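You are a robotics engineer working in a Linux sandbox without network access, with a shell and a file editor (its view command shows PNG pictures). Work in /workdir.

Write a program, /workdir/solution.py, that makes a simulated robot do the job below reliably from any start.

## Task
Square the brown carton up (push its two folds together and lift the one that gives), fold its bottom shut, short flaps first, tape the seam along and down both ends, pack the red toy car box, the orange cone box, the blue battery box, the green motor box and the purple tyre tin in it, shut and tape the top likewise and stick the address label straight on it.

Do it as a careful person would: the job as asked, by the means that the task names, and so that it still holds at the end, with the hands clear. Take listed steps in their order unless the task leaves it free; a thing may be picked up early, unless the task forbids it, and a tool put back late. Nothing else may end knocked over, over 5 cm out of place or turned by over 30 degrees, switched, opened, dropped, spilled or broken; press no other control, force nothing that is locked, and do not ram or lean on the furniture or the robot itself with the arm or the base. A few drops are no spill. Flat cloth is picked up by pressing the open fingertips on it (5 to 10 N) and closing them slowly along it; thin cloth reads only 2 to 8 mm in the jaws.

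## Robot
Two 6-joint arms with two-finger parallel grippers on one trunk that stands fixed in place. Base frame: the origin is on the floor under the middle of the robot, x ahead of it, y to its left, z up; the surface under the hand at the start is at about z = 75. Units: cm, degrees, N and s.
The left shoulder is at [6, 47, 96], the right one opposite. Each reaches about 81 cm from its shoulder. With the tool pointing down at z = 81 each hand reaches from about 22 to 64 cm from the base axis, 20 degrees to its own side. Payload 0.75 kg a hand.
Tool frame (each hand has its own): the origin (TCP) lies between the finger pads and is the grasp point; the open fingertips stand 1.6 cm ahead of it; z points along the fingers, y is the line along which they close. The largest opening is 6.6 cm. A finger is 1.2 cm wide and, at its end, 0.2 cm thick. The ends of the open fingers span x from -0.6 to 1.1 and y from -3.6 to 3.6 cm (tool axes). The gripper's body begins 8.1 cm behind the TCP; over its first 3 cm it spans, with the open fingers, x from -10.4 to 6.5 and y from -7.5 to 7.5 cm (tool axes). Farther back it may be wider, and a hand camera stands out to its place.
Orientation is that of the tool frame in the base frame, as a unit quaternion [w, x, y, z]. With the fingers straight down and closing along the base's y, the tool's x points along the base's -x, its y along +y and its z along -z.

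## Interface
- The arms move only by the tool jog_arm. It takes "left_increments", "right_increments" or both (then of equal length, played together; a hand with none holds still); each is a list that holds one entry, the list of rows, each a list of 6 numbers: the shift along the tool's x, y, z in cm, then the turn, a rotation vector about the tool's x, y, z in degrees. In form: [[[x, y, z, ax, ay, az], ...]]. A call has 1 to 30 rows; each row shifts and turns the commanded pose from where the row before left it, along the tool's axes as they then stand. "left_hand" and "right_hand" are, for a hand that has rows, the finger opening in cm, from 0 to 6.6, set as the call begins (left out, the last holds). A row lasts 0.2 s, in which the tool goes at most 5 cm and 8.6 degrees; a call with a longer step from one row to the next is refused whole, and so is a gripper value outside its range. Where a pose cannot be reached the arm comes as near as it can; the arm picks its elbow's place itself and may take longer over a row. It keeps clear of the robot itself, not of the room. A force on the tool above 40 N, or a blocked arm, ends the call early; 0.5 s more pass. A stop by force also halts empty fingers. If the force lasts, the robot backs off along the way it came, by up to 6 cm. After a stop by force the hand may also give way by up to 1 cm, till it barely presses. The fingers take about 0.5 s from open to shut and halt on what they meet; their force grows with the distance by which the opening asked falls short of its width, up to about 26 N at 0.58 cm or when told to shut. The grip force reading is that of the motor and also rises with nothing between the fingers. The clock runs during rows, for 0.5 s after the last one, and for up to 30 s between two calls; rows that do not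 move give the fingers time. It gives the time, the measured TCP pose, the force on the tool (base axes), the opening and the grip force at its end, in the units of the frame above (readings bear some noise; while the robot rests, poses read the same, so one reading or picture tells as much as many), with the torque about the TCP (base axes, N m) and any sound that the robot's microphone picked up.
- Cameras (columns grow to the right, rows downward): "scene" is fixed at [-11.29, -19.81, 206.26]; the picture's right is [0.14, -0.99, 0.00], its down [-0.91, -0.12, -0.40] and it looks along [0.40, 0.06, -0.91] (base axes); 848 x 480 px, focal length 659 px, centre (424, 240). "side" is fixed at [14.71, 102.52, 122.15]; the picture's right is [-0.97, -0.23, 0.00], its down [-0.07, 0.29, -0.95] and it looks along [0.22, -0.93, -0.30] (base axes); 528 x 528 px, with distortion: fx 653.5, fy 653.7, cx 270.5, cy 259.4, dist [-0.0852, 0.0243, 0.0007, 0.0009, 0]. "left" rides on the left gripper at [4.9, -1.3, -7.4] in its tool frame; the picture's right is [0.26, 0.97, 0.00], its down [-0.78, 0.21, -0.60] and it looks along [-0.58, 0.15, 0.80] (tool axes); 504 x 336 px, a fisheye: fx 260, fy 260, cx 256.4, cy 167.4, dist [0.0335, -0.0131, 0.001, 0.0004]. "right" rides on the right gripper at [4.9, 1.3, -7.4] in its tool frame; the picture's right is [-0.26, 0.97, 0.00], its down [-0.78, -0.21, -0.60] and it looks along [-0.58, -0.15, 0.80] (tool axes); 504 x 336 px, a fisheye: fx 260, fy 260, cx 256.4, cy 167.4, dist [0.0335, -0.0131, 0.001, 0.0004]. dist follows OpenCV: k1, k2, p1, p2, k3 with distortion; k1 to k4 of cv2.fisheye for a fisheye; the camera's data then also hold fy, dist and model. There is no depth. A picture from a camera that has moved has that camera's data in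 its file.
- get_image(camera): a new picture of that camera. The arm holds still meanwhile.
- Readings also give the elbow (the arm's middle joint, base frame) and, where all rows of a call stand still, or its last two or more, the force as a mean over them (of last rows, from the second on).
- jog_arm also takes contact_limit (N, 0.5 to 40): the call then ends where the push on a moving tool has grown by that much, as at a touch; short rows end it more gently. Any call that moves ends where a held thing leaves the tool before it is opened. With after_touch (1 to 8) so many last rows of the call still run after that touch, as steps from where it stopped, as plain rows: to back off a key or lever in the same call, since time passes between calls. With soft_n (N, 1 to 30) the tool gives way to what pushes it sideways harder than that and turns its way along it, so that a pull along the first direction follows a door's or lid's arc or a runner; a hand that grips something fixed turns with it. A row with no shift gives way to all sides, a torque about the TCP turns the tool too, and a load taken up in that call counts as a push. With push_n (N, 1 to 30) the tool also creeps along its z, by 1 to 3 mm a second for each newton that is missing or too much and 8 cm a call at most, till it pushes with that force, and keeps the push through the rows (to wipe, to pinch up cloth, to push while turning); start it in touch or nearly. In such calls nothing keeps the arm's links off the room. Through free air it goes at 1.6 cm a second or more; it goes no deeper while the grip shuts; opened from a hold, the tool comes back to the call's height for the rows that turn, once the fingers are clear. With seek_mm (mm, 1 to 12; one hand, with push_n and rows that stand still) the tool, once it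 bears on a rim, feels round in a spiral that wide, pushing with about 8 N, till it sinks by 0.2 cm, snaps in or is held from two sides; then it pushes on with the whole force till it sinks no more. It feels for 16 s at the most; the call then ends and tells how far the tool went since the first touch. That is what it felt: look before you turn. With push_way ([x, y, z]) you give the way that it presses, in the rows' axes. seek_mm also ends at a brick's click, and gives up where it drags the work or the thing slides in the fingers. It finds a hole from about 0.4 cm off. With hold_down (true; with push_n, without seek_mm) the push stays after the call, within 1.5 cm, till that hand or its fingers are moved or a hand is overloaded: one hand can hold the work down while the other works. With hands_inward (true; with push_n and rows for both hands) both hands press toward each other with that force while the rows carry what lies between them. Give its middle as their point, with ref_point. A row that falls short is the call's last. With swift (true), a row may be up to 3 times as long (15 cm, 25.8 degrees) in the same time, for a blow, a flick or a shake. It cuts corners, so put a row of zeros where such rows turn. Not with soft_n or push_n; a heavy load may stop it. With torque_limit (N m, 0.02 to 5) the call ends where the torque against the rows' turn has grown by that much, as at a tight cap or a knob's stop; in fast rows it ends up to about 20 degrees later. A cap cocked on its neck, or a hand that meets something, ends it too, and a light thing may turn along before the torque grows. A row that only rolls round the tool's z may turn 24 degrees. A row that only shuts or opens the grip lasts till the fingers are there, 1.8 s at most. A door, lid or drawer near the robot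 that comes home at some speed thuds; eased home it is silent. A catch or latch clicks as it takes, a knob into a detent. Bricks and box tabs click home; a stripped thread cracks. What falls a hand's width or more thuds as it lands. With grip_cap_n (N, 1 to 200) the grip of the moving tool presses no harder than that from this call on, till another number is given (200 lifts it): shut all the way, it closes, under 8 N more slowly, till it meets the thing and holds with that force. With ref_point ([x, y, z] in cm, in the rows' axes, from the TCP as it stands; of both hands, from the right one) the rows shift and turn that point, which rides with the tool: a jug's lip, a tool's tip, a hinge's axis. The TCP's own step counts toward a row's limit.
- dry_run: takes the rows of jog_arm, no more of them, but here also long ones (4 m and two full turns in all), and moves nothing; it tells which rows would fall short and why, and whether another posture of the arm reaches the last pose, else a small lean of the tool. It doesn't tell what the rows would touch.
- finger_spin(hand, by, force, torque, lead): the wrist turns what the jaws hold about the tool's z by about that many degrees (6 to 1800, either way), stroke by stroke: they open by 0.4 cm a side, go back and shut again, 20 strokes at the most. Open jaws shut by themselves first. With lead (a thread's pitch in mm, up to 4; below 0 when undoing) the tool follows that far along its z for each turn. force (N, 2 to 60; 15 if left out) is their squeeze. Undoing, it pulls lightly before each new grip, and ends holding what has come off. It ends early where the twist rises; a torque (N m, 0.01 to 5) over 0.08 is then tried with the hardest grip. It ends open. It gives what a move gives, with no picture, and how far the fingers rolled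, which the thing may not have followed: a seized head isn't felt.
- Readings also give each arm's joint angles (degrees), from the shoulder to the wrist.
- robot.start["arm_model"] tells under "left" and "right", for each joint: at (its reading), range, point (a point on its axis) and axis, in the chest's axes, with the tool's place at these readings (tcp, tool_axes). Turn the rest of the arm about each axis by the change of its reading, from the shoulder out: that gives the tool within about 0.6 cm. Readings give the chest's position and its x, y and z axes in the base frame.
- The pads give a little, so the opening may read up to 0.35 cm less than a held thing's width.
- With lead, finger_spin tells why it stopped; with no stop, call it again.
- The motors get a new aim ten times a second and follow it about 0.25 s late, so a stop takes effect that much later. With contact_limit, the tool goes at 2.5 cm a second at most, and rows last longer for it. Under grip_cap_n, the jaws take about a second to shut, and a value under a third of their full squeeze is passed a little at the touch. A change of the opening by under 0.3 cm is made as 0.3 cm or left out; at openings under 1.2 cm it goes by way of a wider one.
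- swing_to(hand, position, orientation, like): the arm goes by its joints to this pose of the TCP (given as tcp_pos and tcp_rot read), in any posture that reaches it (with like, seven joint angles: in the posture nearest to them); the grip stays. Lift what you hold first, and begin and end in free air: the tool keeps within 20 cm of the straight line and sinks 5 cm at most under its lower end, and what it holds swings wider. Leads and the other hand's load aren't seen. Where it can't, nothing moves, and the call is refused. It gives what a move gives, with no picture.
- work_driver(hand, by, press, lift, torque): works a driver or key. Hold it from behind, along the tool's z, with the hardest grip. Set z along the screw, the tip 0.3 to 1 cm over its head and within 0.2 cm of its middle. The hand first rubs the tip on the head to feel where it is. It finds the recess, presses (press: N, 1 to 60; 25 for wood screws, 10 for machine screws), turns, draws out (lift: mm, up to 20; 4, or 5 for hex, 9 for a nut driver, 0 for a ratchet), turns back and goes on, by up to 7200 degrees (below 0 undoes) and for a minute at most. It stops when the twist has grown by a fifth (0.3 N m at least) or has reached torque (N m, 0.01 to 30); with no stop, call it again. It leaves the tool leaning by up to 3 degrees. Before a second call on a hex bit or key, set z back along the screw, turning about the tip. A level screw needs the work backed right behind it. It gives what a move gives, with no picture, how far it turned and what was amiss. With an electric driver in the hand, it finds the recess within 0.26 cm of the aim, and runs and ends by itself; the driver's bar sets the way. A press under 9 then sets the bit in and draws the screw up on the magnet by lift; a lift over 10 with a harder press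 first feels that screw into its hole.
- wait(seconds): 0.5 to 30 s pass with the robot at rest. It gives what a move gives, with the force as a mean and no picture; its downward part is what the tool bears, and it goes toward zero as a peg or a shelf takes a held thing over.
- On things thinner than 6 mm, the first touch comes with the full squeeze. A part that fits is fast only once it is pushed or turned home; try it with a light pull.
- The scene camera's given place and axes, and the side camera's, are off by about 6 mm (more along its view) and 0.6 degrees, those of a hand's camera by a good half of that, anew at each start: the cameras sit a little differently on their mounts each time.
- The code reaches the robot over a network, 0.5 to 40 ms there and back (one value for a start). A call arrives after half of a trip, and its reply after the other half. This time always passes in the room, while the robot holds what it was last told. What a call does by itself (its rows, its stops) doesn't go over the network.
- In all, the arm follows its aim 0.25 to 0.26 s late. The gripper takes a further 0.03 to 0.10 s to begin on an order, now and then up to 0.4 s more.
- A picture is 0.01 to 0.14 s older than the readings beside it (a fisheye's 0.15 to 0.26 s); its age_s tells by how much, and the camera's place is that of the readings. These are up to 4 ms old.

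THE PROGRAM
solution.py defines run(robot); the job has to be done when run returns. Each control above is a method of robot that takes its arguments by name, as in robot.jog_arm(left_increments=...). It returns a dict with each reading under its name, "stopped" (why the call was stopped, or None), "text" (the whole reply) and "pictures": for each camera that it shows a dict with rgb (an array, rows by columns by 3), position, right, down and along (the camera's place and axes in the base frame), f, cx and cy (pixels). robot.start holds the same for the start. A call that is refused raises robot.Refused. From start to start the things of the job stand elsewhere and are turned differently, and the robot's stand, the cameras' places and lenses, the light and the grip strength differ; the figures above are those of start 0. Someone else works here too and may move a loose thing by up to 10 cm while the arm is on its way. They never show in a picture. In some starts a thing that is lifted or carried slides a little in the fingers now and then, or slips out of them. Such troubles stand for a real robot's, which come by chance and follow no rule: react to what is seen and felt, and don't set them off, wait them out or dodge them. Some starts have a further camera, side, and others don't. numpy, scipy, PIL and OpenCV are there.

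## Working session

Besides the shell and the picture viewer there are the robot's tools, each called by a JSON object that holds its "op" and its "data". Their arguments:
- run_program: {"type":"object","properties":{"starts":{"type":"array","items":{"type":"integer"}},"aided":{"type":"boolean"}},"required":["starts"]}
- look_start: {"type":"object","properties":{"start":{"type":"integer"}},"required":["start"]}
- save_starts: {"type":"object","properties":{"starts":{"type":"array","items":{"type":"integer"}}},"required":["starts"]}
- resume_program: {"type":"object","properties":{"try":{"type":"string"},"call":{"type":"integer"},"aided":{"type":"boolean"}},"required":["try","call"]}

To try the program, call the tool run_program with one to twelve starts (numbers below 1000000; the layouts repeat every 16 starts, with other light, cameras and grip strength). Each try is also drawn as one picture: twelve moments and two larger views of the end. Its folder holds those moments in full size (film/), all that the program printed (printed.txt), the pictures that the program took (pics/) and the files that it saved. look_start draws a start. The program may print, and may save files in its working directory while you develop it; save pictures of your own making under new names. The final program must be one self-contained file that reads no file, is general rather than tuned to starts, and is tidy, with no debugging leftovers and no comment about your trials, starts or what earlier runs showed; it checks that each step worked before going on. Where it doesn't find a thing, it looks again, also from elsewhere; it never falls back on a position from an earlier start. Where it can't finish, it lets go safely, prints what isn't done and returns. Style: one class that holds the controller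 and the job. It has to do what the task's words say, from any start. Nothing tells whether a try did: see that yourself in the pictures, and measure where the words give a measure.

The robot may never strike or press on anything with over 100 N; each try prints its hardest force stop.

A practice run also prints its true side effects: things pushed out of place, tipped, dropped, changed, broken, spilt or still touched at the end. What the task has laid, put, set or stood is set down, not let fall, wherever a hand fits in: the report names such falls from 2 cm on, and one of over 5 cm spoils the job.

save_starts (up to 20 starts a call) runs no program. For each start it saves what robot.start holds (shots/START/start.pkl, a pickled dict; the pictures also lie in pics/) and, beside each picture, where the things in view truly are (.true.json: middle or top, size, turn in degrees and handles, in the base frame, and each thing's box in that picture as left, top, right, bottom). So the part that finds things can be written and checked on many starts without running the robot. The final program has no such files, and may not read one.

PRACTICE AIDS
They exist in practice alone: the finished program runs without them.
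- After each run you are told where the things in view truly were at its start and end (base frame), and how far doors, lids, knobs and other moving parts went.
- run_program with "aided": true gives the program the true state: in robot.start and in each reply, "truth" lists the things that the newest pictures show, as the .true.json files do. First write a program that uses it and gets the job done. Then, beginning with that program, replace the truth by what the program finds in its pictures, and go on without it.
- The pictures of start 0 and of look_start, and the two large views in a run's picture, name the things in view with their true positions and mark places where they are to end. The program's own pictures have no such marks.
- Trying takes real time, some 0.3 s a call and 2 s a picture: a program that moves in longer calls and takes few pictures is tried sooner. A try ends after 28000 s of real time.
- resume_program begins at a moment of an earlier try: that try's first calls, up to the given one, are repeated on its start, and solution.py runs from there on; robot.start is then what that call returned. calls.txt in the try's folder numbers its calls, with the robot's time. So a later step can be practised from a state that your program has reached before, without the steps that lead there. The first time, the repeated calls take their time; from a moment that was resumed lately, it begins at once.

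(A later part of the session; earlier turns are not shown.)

```bash
cd /workdir; ls; ls runs | tail -15; wc -l dev/*.py
```

```text
dev
pics
runs
s
shots
solution.py
start0
v
034_start11
035_start11
036_start11
037_start11
038_start11
039_start11
040_start11
041_start11
042_start11
043_start11
044_start11
045_start11
046_start11
047_start11
048_start11
  100 dev/base.py
   48 dev/cam.py
  103 dev/core.py
   19 dev/e1.py
   16 dev/e10.py
    9 dev/e11.py
   12 dev/e12.py
   19 dev/e13.py
   24 dev/e14.py
   21 dev/e15.py
    9 dev/e16.py
   19 dev/e17.py
   20 dev/e18.py
   14 dev/e19.py
   15 dev/e2.py
   30 dev/e20.py
   12 dev/e21.py
   17 dev/e22.py
   20 dev/e23.py
   17 dev/e24.py
   22 dev/e25.py
   23 dev/e26.py
   16 dev/e27.py
   19 dev/e28.py
   18 dev/e29.py
   16 dev/e3.py
   21 dev/e30.py
   16 dev/e3b.py
   11 dev/e3c.py
   10 dev/e4.py
   11 dev/e5.py
   22 dev/e6.py
   16 dev/e7.py
   20 dev/e8.py
   22 dev/e9.py
   16 dev/fitcam.py
   18 dev/flaplib.py
   84 dev/geo.py
   10 dev/turnlib.py
   24 dev/view.py
  959 total
```

```bash
cd /workdir; cat dev/base.py dev/geo.py dev/core.py dev/flaplib.py; cat dev/b dev/mock
```

```text
import time, json, pickle
import numpy as np, cv2
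from scipy.spatial.transform import Rotation as Rot
np.set_printoptions(precision=2, suppress=True, linewidth=200)
A = lambda *v: np.array(v, float)
def unit(v):
    v = np.asarray(v, float); return v / np.linalg.norm(v)
def quat(q): return Rot.from_quat([q[1], q[2], q[3], q[0]]).as_matrix()
def turn(axis, deg): return Rot.from_rotvec(unit(axis) * np.radians(deg)).as_matrix()
def axes(z, y=None, x=None):
    z = unit(z)
    if y is not None:
        x = unit(np.cross(y, z))
    else:
        x = unit(np.asarray(x, float) - z * np.dot(x, z))
    return np.column_stack([x, np.cross(z, x), z])
DOWN = axes([0, 0, -1], [0, 1, 0])
X, Y, Z = np.eye(3)
def rv(R): return np.degrees(Rot.from_matrix(R).as_rotvec())

class Dev:
    def __init__(s, robot):
        s.robot = robot; s.last = robot.start
        s.cmd = {h: s.pose(h) for h in ('left', 'right')}
        s.n = 0
        if robot.start['t'] > 0 and 'FROM' in globals():
            import glob
            log = pickle.load(open(glob.glob(f'/workdir/runs/{FROM}*/cmd.pkl')[0], 'rb'))
            s.n, s.cmd = log[robot.start['t']]
        s.log = {}
    def pose(s, h): return np.array(s.last[h + '_tcp_pos'], float), quat(s.last[h + '_tcp_rot'])
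    def rows(s, h, way, step, ang):
        p, R = s.cmd[h]; out = []
        for q, S in way:
            q = np.asarray(q, float); w = Rot.from_matrix(R.T @ S).as_rotvec()
            n = max(1, int(np.ceil(max(np.linalg.norm(q - p) / step, np.degrees(np.linalg.norm(w)) / ang))))
            for i in range(1, n + 1):
                out.append((p + (q - p) * i / n, R @ Rot.from_rotvec(w * i / n).as_matrix()))
            p, R = q, S
        return out
    def go(s, left=None, right=None, step=3.0, ang=7.0, lo=None, ro=None, quiet=False, **kw):
        ways = {h: (w if isinstance(w, list) else [w]) for h, w in (('left', left), ('right', right)) if w is not None}
        tracks = {h: s.rows(h, w, step, ang) for h, w in ways.items()}
        n = max(len(t) for t in tracks.values())
        for h, t in tracks.items():
            m, q = trace(h, t, s.q(h))
            if m < 3: print('   WARN', h, 'slack', round(m), q.round())
        for h, t in tracks.items():
            tracks[h] = t + [t[-1]] * (n - len(t))
        for a in range(0, n, 30):
            args = dict(kw)
            for h, t in tracks.items():
                p, R = s.cmd[h]; rows = []
                for q, S in t[a:a + 30]:
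                    rows.append([float(v) for v in np.r_[R.T @ (q - p), rv(R.T @ S)]]); p, R = q, S
                s.cmd[h] = (p, R); args[h + '_increments'] = [rows]
                o = lo if h == 'left' else ro
                if o is not None: args[h + '_hand'] = o
            t0 = time.time()
            s.last = s.robot.jog_arm(**args); s.n += 1
            if not quiet:
                for h in tracks: s.report(h, time.time() - t0)
            if s.last['stopped']:
                print('   STOP', s.last['stopped'][:75])
                for h in tracks: s.cmd[h] = s.pose(h)
            elif any(np.linalg.norm(s.cmd[h][0] - s.pose(h)[0]) > 6 for h in tracks):
                print('   SHORT', s.last['text'][:300]); raise SystemExit
            s.log[s.last['t']] = (s.n, dict(s.cmd)); pickle.dump(s.log, open('cmd.pkl', 'wb'))
            if s.last['stopped']: return False
        return True
    def report(s, h, dt=0):
        p, R = s.pose(h); q, S = s.cmd[h]
        print(f"#{s.n} t={s.last['t']:.1f} ({dt:.1f}s) {h[0]} p={p} err={p - q} rot={rv(R @ S.T).round(1)} F={np.array(s.last[h + '_force'])} o={s.last[h + '_opening']} g={s.last[h + '_finger_force']} j={np.array(s.last[h + '_joint angles']).round().astype(int)}", s.last.get('sound', ''))
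    def pic(s, cam):
        r = s.robot.get_image(camera=cam); s.n += 1
        s.seen = r
        return r['pictures'][cam]
    def tr(s, cam='scene'):
        s.pic(cam); T = {t['name']: t for t in s.seen.get('truth', [])}
        s.T = T
        c = T.get('brown carton')
        print('   carton', c and (c['centre'], c.get('yaw'), c.get('tilt')), ' '.join(sorted(f"{n.split()[2][0]}{n.split()[3][0]}={t['now']}" for n, t in T.items() if 'now' in t and (t['now'] != 0) and n[13:] not in ('back wall',))))
        return T
    def tip(s, h, f=0):
        p, R = s.pose(h); return p + R @ A(.25, f * s.last[h + '_opening'] / 2, 1.6)
    def settle(s, h, p, R, tol=.12, w=(1, 1, 1), n=5):
        for i in range(n):
            e = (p - s.pose(h)[0]) * w
            if np.abs(e).max() < tol: break
            s.go(**{h: [(s.cmd[h][0] + e, R)] * 2}, quiet=True)
    def F(s, h): return np.array(s.last[h + '_force'])
    def frame(s):
        c = s.T['brown carton']; return A(*c['centre'][:2], 75), turn(Z, c['yaw'] + 90)
    def q(s, h): return np.delete(np.array(s.last[h + '_joint angles'], float), 2)
    def swing(s, h, p, R, flip=False):
        q = joints(h, p, R, flip)[0]
        s.last = s.robot.swing_to(hand=h, position=[float(v) for v in p], orientation=[float(v) for v in np.roll(Rot.from_matrix(R).as_quat(), 1)], like=[float(v) for v in np.insert(q, 2, 0)])
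        s.n += 1; s.cmd[h] = (p, R); s.report(h); s.save()
    def save(s): s.log[s.last['t']] = (s.n, dict(s.cmd)); pickle.dump(s.log, open('cmd.pkl', 'wb'))
def up(g, z): return (g[0] + z * Z, g[1])
# ---- kinematics and clearance model -------------------------------------------------
SIDE = {'left': 1, 'right': -1}
def shoulder(h): return A(6, 47 * SIDE[h], 96)
def joints(h, p, R, flip=False):
    """six joint angles, elbow and wrist; None when out of reach"""
    w = p - 20 * R[:, 2]; d = w - shoulder(h); D = np.linalg.norm(d)
    if D > 60.5: return None
    az = np.arctan2(d[1], d[0]); e = A(np.cos(az), np.sin(az), 0); j = A(-e[1], e[0], 0)
    up = np.arctan2(np.hypot(d[0], d[1]), d[2]) - np.arccos((30.59 ** 2 + D * D - 900) / (2 * 30.59 * D))
    el = shoulder(h) + 30.59 * (e * np.sin(up) + Z * np.cos(up)); f = (w - el) / 30
    q2 = np.degrees(up) - 11.2; q4 = np.degrees(np.arctan2(f @ e, f[2])) % 360 - q2
    n = np.cross(j, f); z = R[:, 2]; sg = -1 if flip else 1
    q6 = sg * np.degrees(np.arccos(np.clip(z @ f, -1, 1))); q5 = np.arctan2(sg * z @ j, sg * z @ n)
    k = j * np.cos(q5) - n * np.sin(q5); q7 = np.arctan2(np.cross(k, R[:, 1]) @ z, k @ R[:, 1]); m = -SIDE[h]
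    return A(m * np.degrees(az), q2, q4, m * np.degrees(q5), q6, m * np.degrees(q7)), el, w
def slack(h, p, R):
    """degrees to the nearest joint limit"""
    r = joints(h, p, R)
    if r is None: return -5 * (np.linalg.norm(p - 20 * R[:, 2] - shoulder(h)) - 60.5) - 10
    q = r[0]
    return min(70 - q[1], q[2] - 15, 175 - abs(q[3]), 126 - q[4], q[4] - 10, 175 - abs(q[5]))
def block(lo, hi, d=.7):
    g = [np.linspace(a, b, max(2, int(np.ceil((b - a) / d)) + 1)) for a, b in zip(lo, hi)]
    P = np.stack(np.meshgrid(*g, indexing='ij'), -1).reshape(-1, 3)
    return P[(np.isclose(P, lo) | np.isclose(P, hi)).any(1)]
def finger_pts(o):
    out = []
    for z in np.arange(1.6, -7.6, -.35):
        t = 1.6 - z; w = min(.6 + .375 * t, 2.9); c = .25 * max(0, 1 - t / 6); i = .105 * min(t, 6); b = .2 + .425 * min(t, 5.6)
        for x in np.linspace(c - w, c + w, 2 + int(w * 3)):
            for y in (i, (i + b) / 2, b): out += [(x, o / 2 + y, z), (x, -o / 2 - y, z)]
    return np.array(out)
def body_pts(h):
    s = -1.3 * SIDE[h]
    return np.vstack([block((-3.3, -7.5, -10), (3.3, 7.5, -7.8)), block((3.5, s - 1.6, -9), (6.4, s + 1.6, -6.8)), block((-10.8, -2.2, -14), (-6, 2.2, -10)),
                      block((-7, -1.5, -14), (-3, 1.5, -11)), block((-3, -3, -23), (3, 3, -10), 1)])
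BODY = {h: body_pts(h) for h in SIDE}
def hand_pts(h, p, R, o, part='all'):
    P = [] if part == 'body' else [finger_pts(o) @ R.T + p]
    if part != 'fingers':
        P.append(BODY[h] @ R.T + p); r = joints(h, p, R)
        if r:
            t = np.linspace(0, 1, 25)[:, None]; c = r[2] + t * (r[1] - r[2])
            P += [c + 3 * v for v in (X, -X, Y, -Y, Z, -Z)]
    return np.vstack(P)
def gap(P, boxes):
    """least signed distance from the points to the boxes {name: (centre, axes, half sizes)}"""
    out = {}
    for n, (c, R, hs) in boxes.items():
        q = np.abs((P - c) @ R) - hs
        out[n] = (np.linalg.norm(np.maximum(q, 0), axis=1) + np.minimum(q.max(1), 0)).min()
    return out
def carton_boxes(O, K, th=90, fl=None):
    """O: middle of the front wall's inner face. K columns: u (left to right fold), v (bottom to top), n (into the tube)"""
    fl = fl or {}; r = np.radians(th); e = A(np.cos(r), 0, np.sin(r)); a = A(-11, 0, 0); b = -a; d = a + 15 * e; c = b + 15 * e; out = {}
    for n, p, q, short in (('front', a, b, 0), ('right', b, c, 1), ('back', c, d, 0), ('left', d, a, 1)):
        u = unit(q - p); i = np.cross(u, Y); m = (p + q) / 2 - .175 * i; L = np.linalg.norm(q - p) / 2; hg = 4.6 if short else 5.05
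        out[n] = (m, np.column_stack([u, Y, i]), A(L, hg, .175))
        for end, sg in (('b', -1), ('t', 1)):
            f = np.radians(fl.get(n[0] + end, 0)); w = sg * Y * np.cos(f) + i * np.sin(f)
            out[n[0] + end] = (m + sg * Y * hg + 3.83 * w, np.column_stack([u, w, np.cross(u, w)]), A(L - .3, 3.83, .175))
    return {n: (O + K @ c, K @ R, hs) for n, (c, R, hs) in out.items()}
def tipped(t, R, o=0, f=0): return (np.asarray(t, float) - R @ A(.25, f * o / 2, 1.6), R)
def aim(az, el, roll=0):
    z = turn(Z, az) @ A(np.cos(np.radians(el)), 0, -np.sin(np.radians(el))); return axes(z, y=turn(Z, az) @ Y) @ turn(Z, roll)
def trace(h, poses, q):
    """follows the poses from the joint angles q; gives the least room to a joint limit and the angles there"""
    least, at = 99, q
    for p, R in poses:
        r = [joints(h, p, R, f) for f in (False, True)]
        if r[0] is None: return -99, q
        c = [a[0] + 360 * np.round((q - a[0]) / 360) for a in r]
        q = min(c, key=lambda a: np.abs(a - q).sum())
        m = min(70 - q[1], q[2] - 10, 178 - q[2], 175 - abs(q[3]), 126 - q[4], 105 + q[4], 175 - abs(q[5]))
        if m < least: least, at = m, q
    return least, at
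def forward(h, q):
    """TCP, tool axes, and each joint's point and axis"""
    m = -SIDE[h]; az = np.radians(m * q[0]); e = A(np.cos(az), np.sin(az), 0); j = A(-e[1], e[0], 0); s = shoulder(h)
    a = np.radians(q[1] + 11.2); el = s + 30.59 * (e * np.sin(a) + Z * np.cos(a)); a = np.radians(q[1] + q[2]); f = e * np.sin(a) + Z * np.cos(a); w = el + 30 * f
    k = turn(f, m * q[3]) @ j; z = turn(k, q[4]) @ f; y = turn(z, m * q[5]) @ k
    return w + 20 * z, np.column_stack([np.cross(y, z), y, z]), np.array([s, s, el, w, w, w]), np.array([m * Z, j, j, m * f, k, m * z])
def jac(h, q):
    p, R, P, U = forward(h, q); return np.vstack([np.cross(U, p - P).T, U.T])
# ---- lag-compensated motion ------------------------------------------------------------
RUB = A(.14, .60, .43, .14, .22, .18); RUB_LOAD = A(0, .06, 0, .1, 0, 0); SAG = A(0, .2, .11, .48, .25, 0)
def lead(h, q, way):
    p, R, P, U = forward(h, q); g = np.zeros(6)
    for c, m, k in (((P[1] + P[2]) / 2, .9, 2), ((P[2] + P[3]) / 2, .8, 3), (p - 10 * R[:, 2], .9, 6)):
        g[:k] += (np.cross(c - P[:k], -.0981 * m * Z) * U[:k]).sum(1)
    return (RUB + RUB_LOAD * np.abs(g)) * way - SAG * g
def near(h, p, R, q):
    r = [joints(h, p, R, f) for f in (False, True)]
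    if r[0] is None: return None
    return min((a[0] + 360 * np.round((q - a[0]) / 360) for a in r), key=lambda a: np.abs(a - q).sum())
def between(a, b, t):
    return a[0] + (b[0] - a[0]) * t, a[1] @ Rot.from_rotvec(Rot.from_matrix(a[1].T @ b[1]).as_rotvec() * t).as_matrix()
class Bot(Dev):
    def __init__(s, robot):
        s.robot = robot; s.last = robot.start; s.n = 0; s.log = {}
        s.way = {h: np.zeros(6) for h in SIDE}; s.aim = {h: s.pose(h) for h in SIDE}; s.qa = {h: s.q(h) for h in SIDE}; s.cmd = {}; s.mem = {}
        for h in SIDE: s.rebase(h)
        if robot.start['t'] > 0 and 'FROM' in globals():
            import glob
            log = pickle.load(open(glob.glob(f'/workdir/runs/{FROM}*/cmd.pkl')[0], 'rb'))
            s.log = {t: v for t, v in log.items() if t <= robot.start['t'] + .01}; st = pickle.loads(pickle.dumps(s.log[max(s.log)]))
            if isinstance(st, dict): s.__dict__.update(st)
            else: s.n = st[0]
            s.n = globals().get('CALL', s.n)
    def save(s):
        import copy
        s.log[s.last['t']] = copy.deepcopy({k: getattr(s, k) for k in ('n', 'way', 'aim', 'qa', 'cmd', 'mem')}); s.log[s.last['t']]['read'] = {k: v for k, v in s.last.items() if k not in ('pictures', 'truth', 'arm_model')}; s.dump()
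    def dump(s):
        if 'MOCK' not in globals(): pickle.dump(s.log, open('cmd.pkl', 'wb'))
    def to(s, h, pose, o=None):
        t = [between(s.aim[h], pose, k / 20) for k in range(1, 21)]
        if trace(h, t, s.qa[h])[0] < 3: s.swing(h, *pose)
        s.go(**{h: pose, h[0] + 'o': o})
    def rebase(s, h):
        q = s.q(h); s.cmd[h] = forward(h, q + lead(h, q, s.way[h]))[:2]; s.qa[h] = q
    def err(s, h): return s.pose(h)[0] - s.aim[h][0]
    def report(s, h, dt=0):
        p, R = s.pose(h); q, S = s.aim[h]
        print(f"#{s.n} {h[0]} p={p.round(1)} e={(p - q).round(1)} r={rv(R @ S.T).round().astype(int)} F={np.array(s.last[h + '_force']).round().astype(int)} o={s.last[h + '_opening']:.1f} j={s.q(h).round().astype(int)}", s.last.get('sound', ''))
    def go(s, left=None, right=None, step=3.0, ang=7.0, lo=None, ro=None, quiet=True, touch='', **kw):
        ways = {h: (w if isinstance(w, list) else [w]) for h, w in (('left', left), ('right', right)) if w is not None}
        tracks = {h: [] for h in ways}; at = {h: s.aim[h] for h in ways}
        for i in range(max(len(w) for w in ways.values())):
            to = {h: w[min(i, len(w) - 1)] for h, w in ways.items()}
            n = max(max(1, int(np.ceil(max(np.linalg.norm(to[h][0] - at[h][0]) / step, np.linalg.norm(rv(to[h][1] @ at[h][1].T)) / ang) - 1e-6))) for h in ways)
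            for h in ways: tracks[h] += [between(at[h], to[h], k / n) for k in range(1, n + 1)]
            at = to
        plan = {}
        for h, t in tracks.items():
            m, q = trace(h, t, s.qa[h])
            if m < 1: print('   LIMIT', h, round(m), q.round()); raise SystemExit
            q, way, plan[h] = s.qa[h], s.way[h], []
            for pose in t:
                r = near(h, *pose, q); way = np.clip(way + (r - q) / .1, -1, 1); q = r
                plan[h].append((pose, q, way, forward(h, q + lead(h, q, way))[:2]))
        n = len(t); a = 0
        while a < n:
            rows = {h: [] for h in plan}; cur = dict(s.cmd)
            while a < n:
                k = max(int(max(np.linalg.norm(plan[h][a][3][0] - cur[h][0]) / 4.9, np.linalg.norm(rv(plan[h][a][3][1] @ cur[h][1].T)) / 8.5)) + 1 for h in plan)
                if len(rows[h]) + k > 30: break
                for h in plan:
                    p, R = first = cur[h]
                    for i in range(1, k + 1):
                        q, S = between(first, plan[h][a][3], i / k); rows[h].append([float(v) for v in np.r_[R.T @ (q - p), rv(R.T @ S)]]); p, R = q, S
                    cur[h] = (p, R)
                a += 1
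            args = dict(kw)
            for h in plan:
                args[h + '_increments'] = [rows[h]]; s.aim[h], s.qa[h], s.way[h], s.cmd[h] = plan[h][a - 1]
                o = lo if h == 'left' else ro
                if o is not None: args[h + '_hand'] = o
            s.last = s.robot.jog_arm(**args); s.n += 1
            if not quiet:
                for h in plan: s.report(h)
            if s.last['stopped']:
                if 'contact_limit' not in kw: print('   STOP', s.n, s.last['stopped'][:75])
                for h in plan: s.aim[h] = s.pose(h); s.rebase(h)
                s.save(); return False
            if any(np.linalg.norm(s.err(h)) > 7 for h in plan): print('   SHORT', s.last['text'][:300]); raise SystemExit
        for h in plan:
            if h[0] not in touch: s.rebase(h)
        s.save(); return True
    def swing(s, h, p, R, flip=False):
        q = joints(h, p, R, flip)[0]; q0 = s.q(h)
        s.last = s.robot.swing_to(hand=h, position=[float(v) for v in p], orientation=[float(v) for v in np.roll(Rot.from_matrix(R).as_quat(), 1)], like=[float(v) for v in np.insert(q, 2, 0)])
        s.n += 1; s.aim[h] = s.cmd[h] = (p, R); s.way[h] = np.sign(q - q0); s.qa[h] = s.q(h); s.save()
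    def tr(s, cam='scene'):
        s.pic(cam); T = {t['name']: t for t in s.seen.get('truth', [])}
        s.T = T; c = T.get('brown carton')
        if s.log: s.log[max(s.log)]['T'] = T; s.dump()
        print(f'   [{s.n}]', c and (c['centre'], c.get('yaw'), c.get('tilt')), ' '.join(sorted(f"{n.split()[2][0]}{n.split()[3][0]}={t['now']:.0f}" for n, t in T.items() if 'now' in t and abs(t['now']) > 1 and n[13:] not in ('back wall', 'left wall'))), [n for n in T if 'tape' in n and 'gun' not in n] or '')
        return T
    def stand(s, C, K, cam='side'):
        """true centre on the table and axes (x along the seam) of the standing carton, nearest to the expected ones"""
        if 'MOCK' in globals(): return C, K
        T = s.tr(cam); c = T['brown carton inside']; a = rv(K)[2]; b = c['yaw']
        return A(*c['top'][:2], 75), turn(Z, a + (b - a + 90) % 180 - 90)
    def feel(s, h, way, most, limit=5, step=.3):
        """goes along way till it touches; gives how far that was"""
        p, R = s.aim[h]; hit = not s.go(**{h: (p + most * unit(way), R)}, step=step, contact_limit=limit)
        d = (s.pose(h)[0] - p) @ unit(way); print(f'   feel {h[0]} #{s.n} hit={hit} at {d:.2f}', s.pose(h)[0], s.F(h)); return d
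def holder(C, K, zh, u, z):
    """right hand over both short flaps; u, z: the upper fingertip"""
    R = K @ turn(X, 11) @ turn(Y, -23) @ turn(Z, -90) @ DOWN
    return tipped(C + K @ A(u, -2.0, zh + z), R, 6.6, 1)
def flank(h, C, K, zh, f, u, press=.5, over=2.2, az=0):
    """the finger flanks on the edge of a long flap at angle f"""
    s = SIDE[h]; r = np.radians(f); el = np.interp(f, [10, 50, 65, 90], [0, 20, 20, 38]); R = aim(-90 * s + az, el)
    edge = A(u, s * (7.7 - 7.7 * np.sin(r)), zh + .45 + 7.7 * np.cos(r) - press)
    return (C + K @ (edge - R @ A(.75 + .375 * over, 0, 1.6 - over)), K @ R)
def edge(h, C, K, zh, f, u, dz=0, az=15, over=2.2):
    """a spot of the finger flanks on the edge of a long flap at angle f"""
    s = SIDE[h]; r = np.radians(f); R = aim(-s * (90 - az), np.interp(f, [15, 45, 70], [0, 15, 22]))
    e = A(u, s * (7.7 - 7.7 * np.sin(r)), zh + .45 + 7.7 * np.cos(r) + .17 * np.sin(r) + dz)
    return (C + K @ (e - R @ A(.85 + .33 * over, 0, 1.6 - over)), K @ R)
def pinch(h, C, K, zh, f, u=-9.8, r=5.8, el=-3):
    """the jaws on the near end of a long flap at angle f"""
    s = SIDE[h]; T = turn(X, s * f)
    return (C + K @ (A(u, s * 7.67, zh + .4) + r * T @ Z), K @ T @ aim(-s * 6 * np.sin(np.radians(f)), el))
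#!/bin/sh
cd /workdir; f=""; for a in "$@"; do f="$f dev/$a.py"; done; cat dev/base.py dev/geo.py $f > solution.py; python3 -c "import ast;ast.parse(open('solution.py').read())"
#!/usr/bin/env python3
"""runs solution.py against ideal kinematics; argument: robot time to start from"""
import sys, pickle, glob, os
os.chdir('/tmp'); MOCK = 1
exec(open('/workdir/solution.py').read())
log = pickle.load(open(glob.glob(f'/workdir/runs/{FROM}*/cmd.pkl')[0], 'rb'))
t0 = max(t for t in log if len(sys.argv) < 2 or t <= float(sys.argv[1]) + .01); st = log[t0]
Ts = [log[t]['T'] for t in sorted(log) if t <= t0 and 'T' in log[t]]
T0 = Ts[-1] if Ts else {'brown carton': dict(name='brown carton', centre=[32.2, -11.6, 87.6], yaw=-88, tilt=90), 'brown carton right bottom flap': dict(name='brown carton right bottom flap', now=0)}
class M:
    def __init__(s):
        s.q = dict(st['qa']); s.c = dict(st['cmd']); s.t = t0; s.o = {h: 0 for h in SIDE}; s.start = s.read()
    def read(s):
        r = dict(t=s.t, stopped=None, text='', truth=list(T0.values()), pictures={c: {} for c in ('left', 'right', 'scene', 'side')})
        for h in SIDE:
            p, R = forward(h, s.q[h])[:2]
            r.update({h + '_tcp_pos': p, h + '_tcp_rot': np.roll(Rot.from_matrix(R).as_quat(), 1), h + '_force': [0, 0, 0], h + '_torque': [0, 0, 0], h + '_opening': s.o[h], h + '_finger_force': 0, h + '_joint angles': np.insert(s.q[h], 2, 0)})
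        return r
    def jog_arm(s, **k):
        for h in SIDE:
            for r in k.get(h + '_increments', [[]])[0]:
                p, R = s.c[h]; s.c[h] = (p + R @ r[:3], R @ Rot.from_rotvec(np.radians(r[3:])).as_matrix()); q = near(h, *s.c[h], s.q[h])
                if q is not None:
                    way = np.clip((q - s.q[h]) / .1, -1, 1); s.q[h] = q - lead(h, q, way)
            s.o[h] = k.get(h + '_hand', s.o[h])
        s.t += 1; return s.read()
    def swing_to(s, hand, position, orientation, like):
        s.q[hand] = np.delete(like, 2); s.c[hand] = (A(*position), quat(orientation)); print('   swing', hand, s.q[hand].round()); return s.read()
    def get_image(s, camera): return s.read()
    def wait(s, seconds): return s.read()
Bot.report = lambda *a: None
Bot.tr = lambda s, cam='': setattr(s, 'T', T0) or T0
run(M()); print('mock ok')
```

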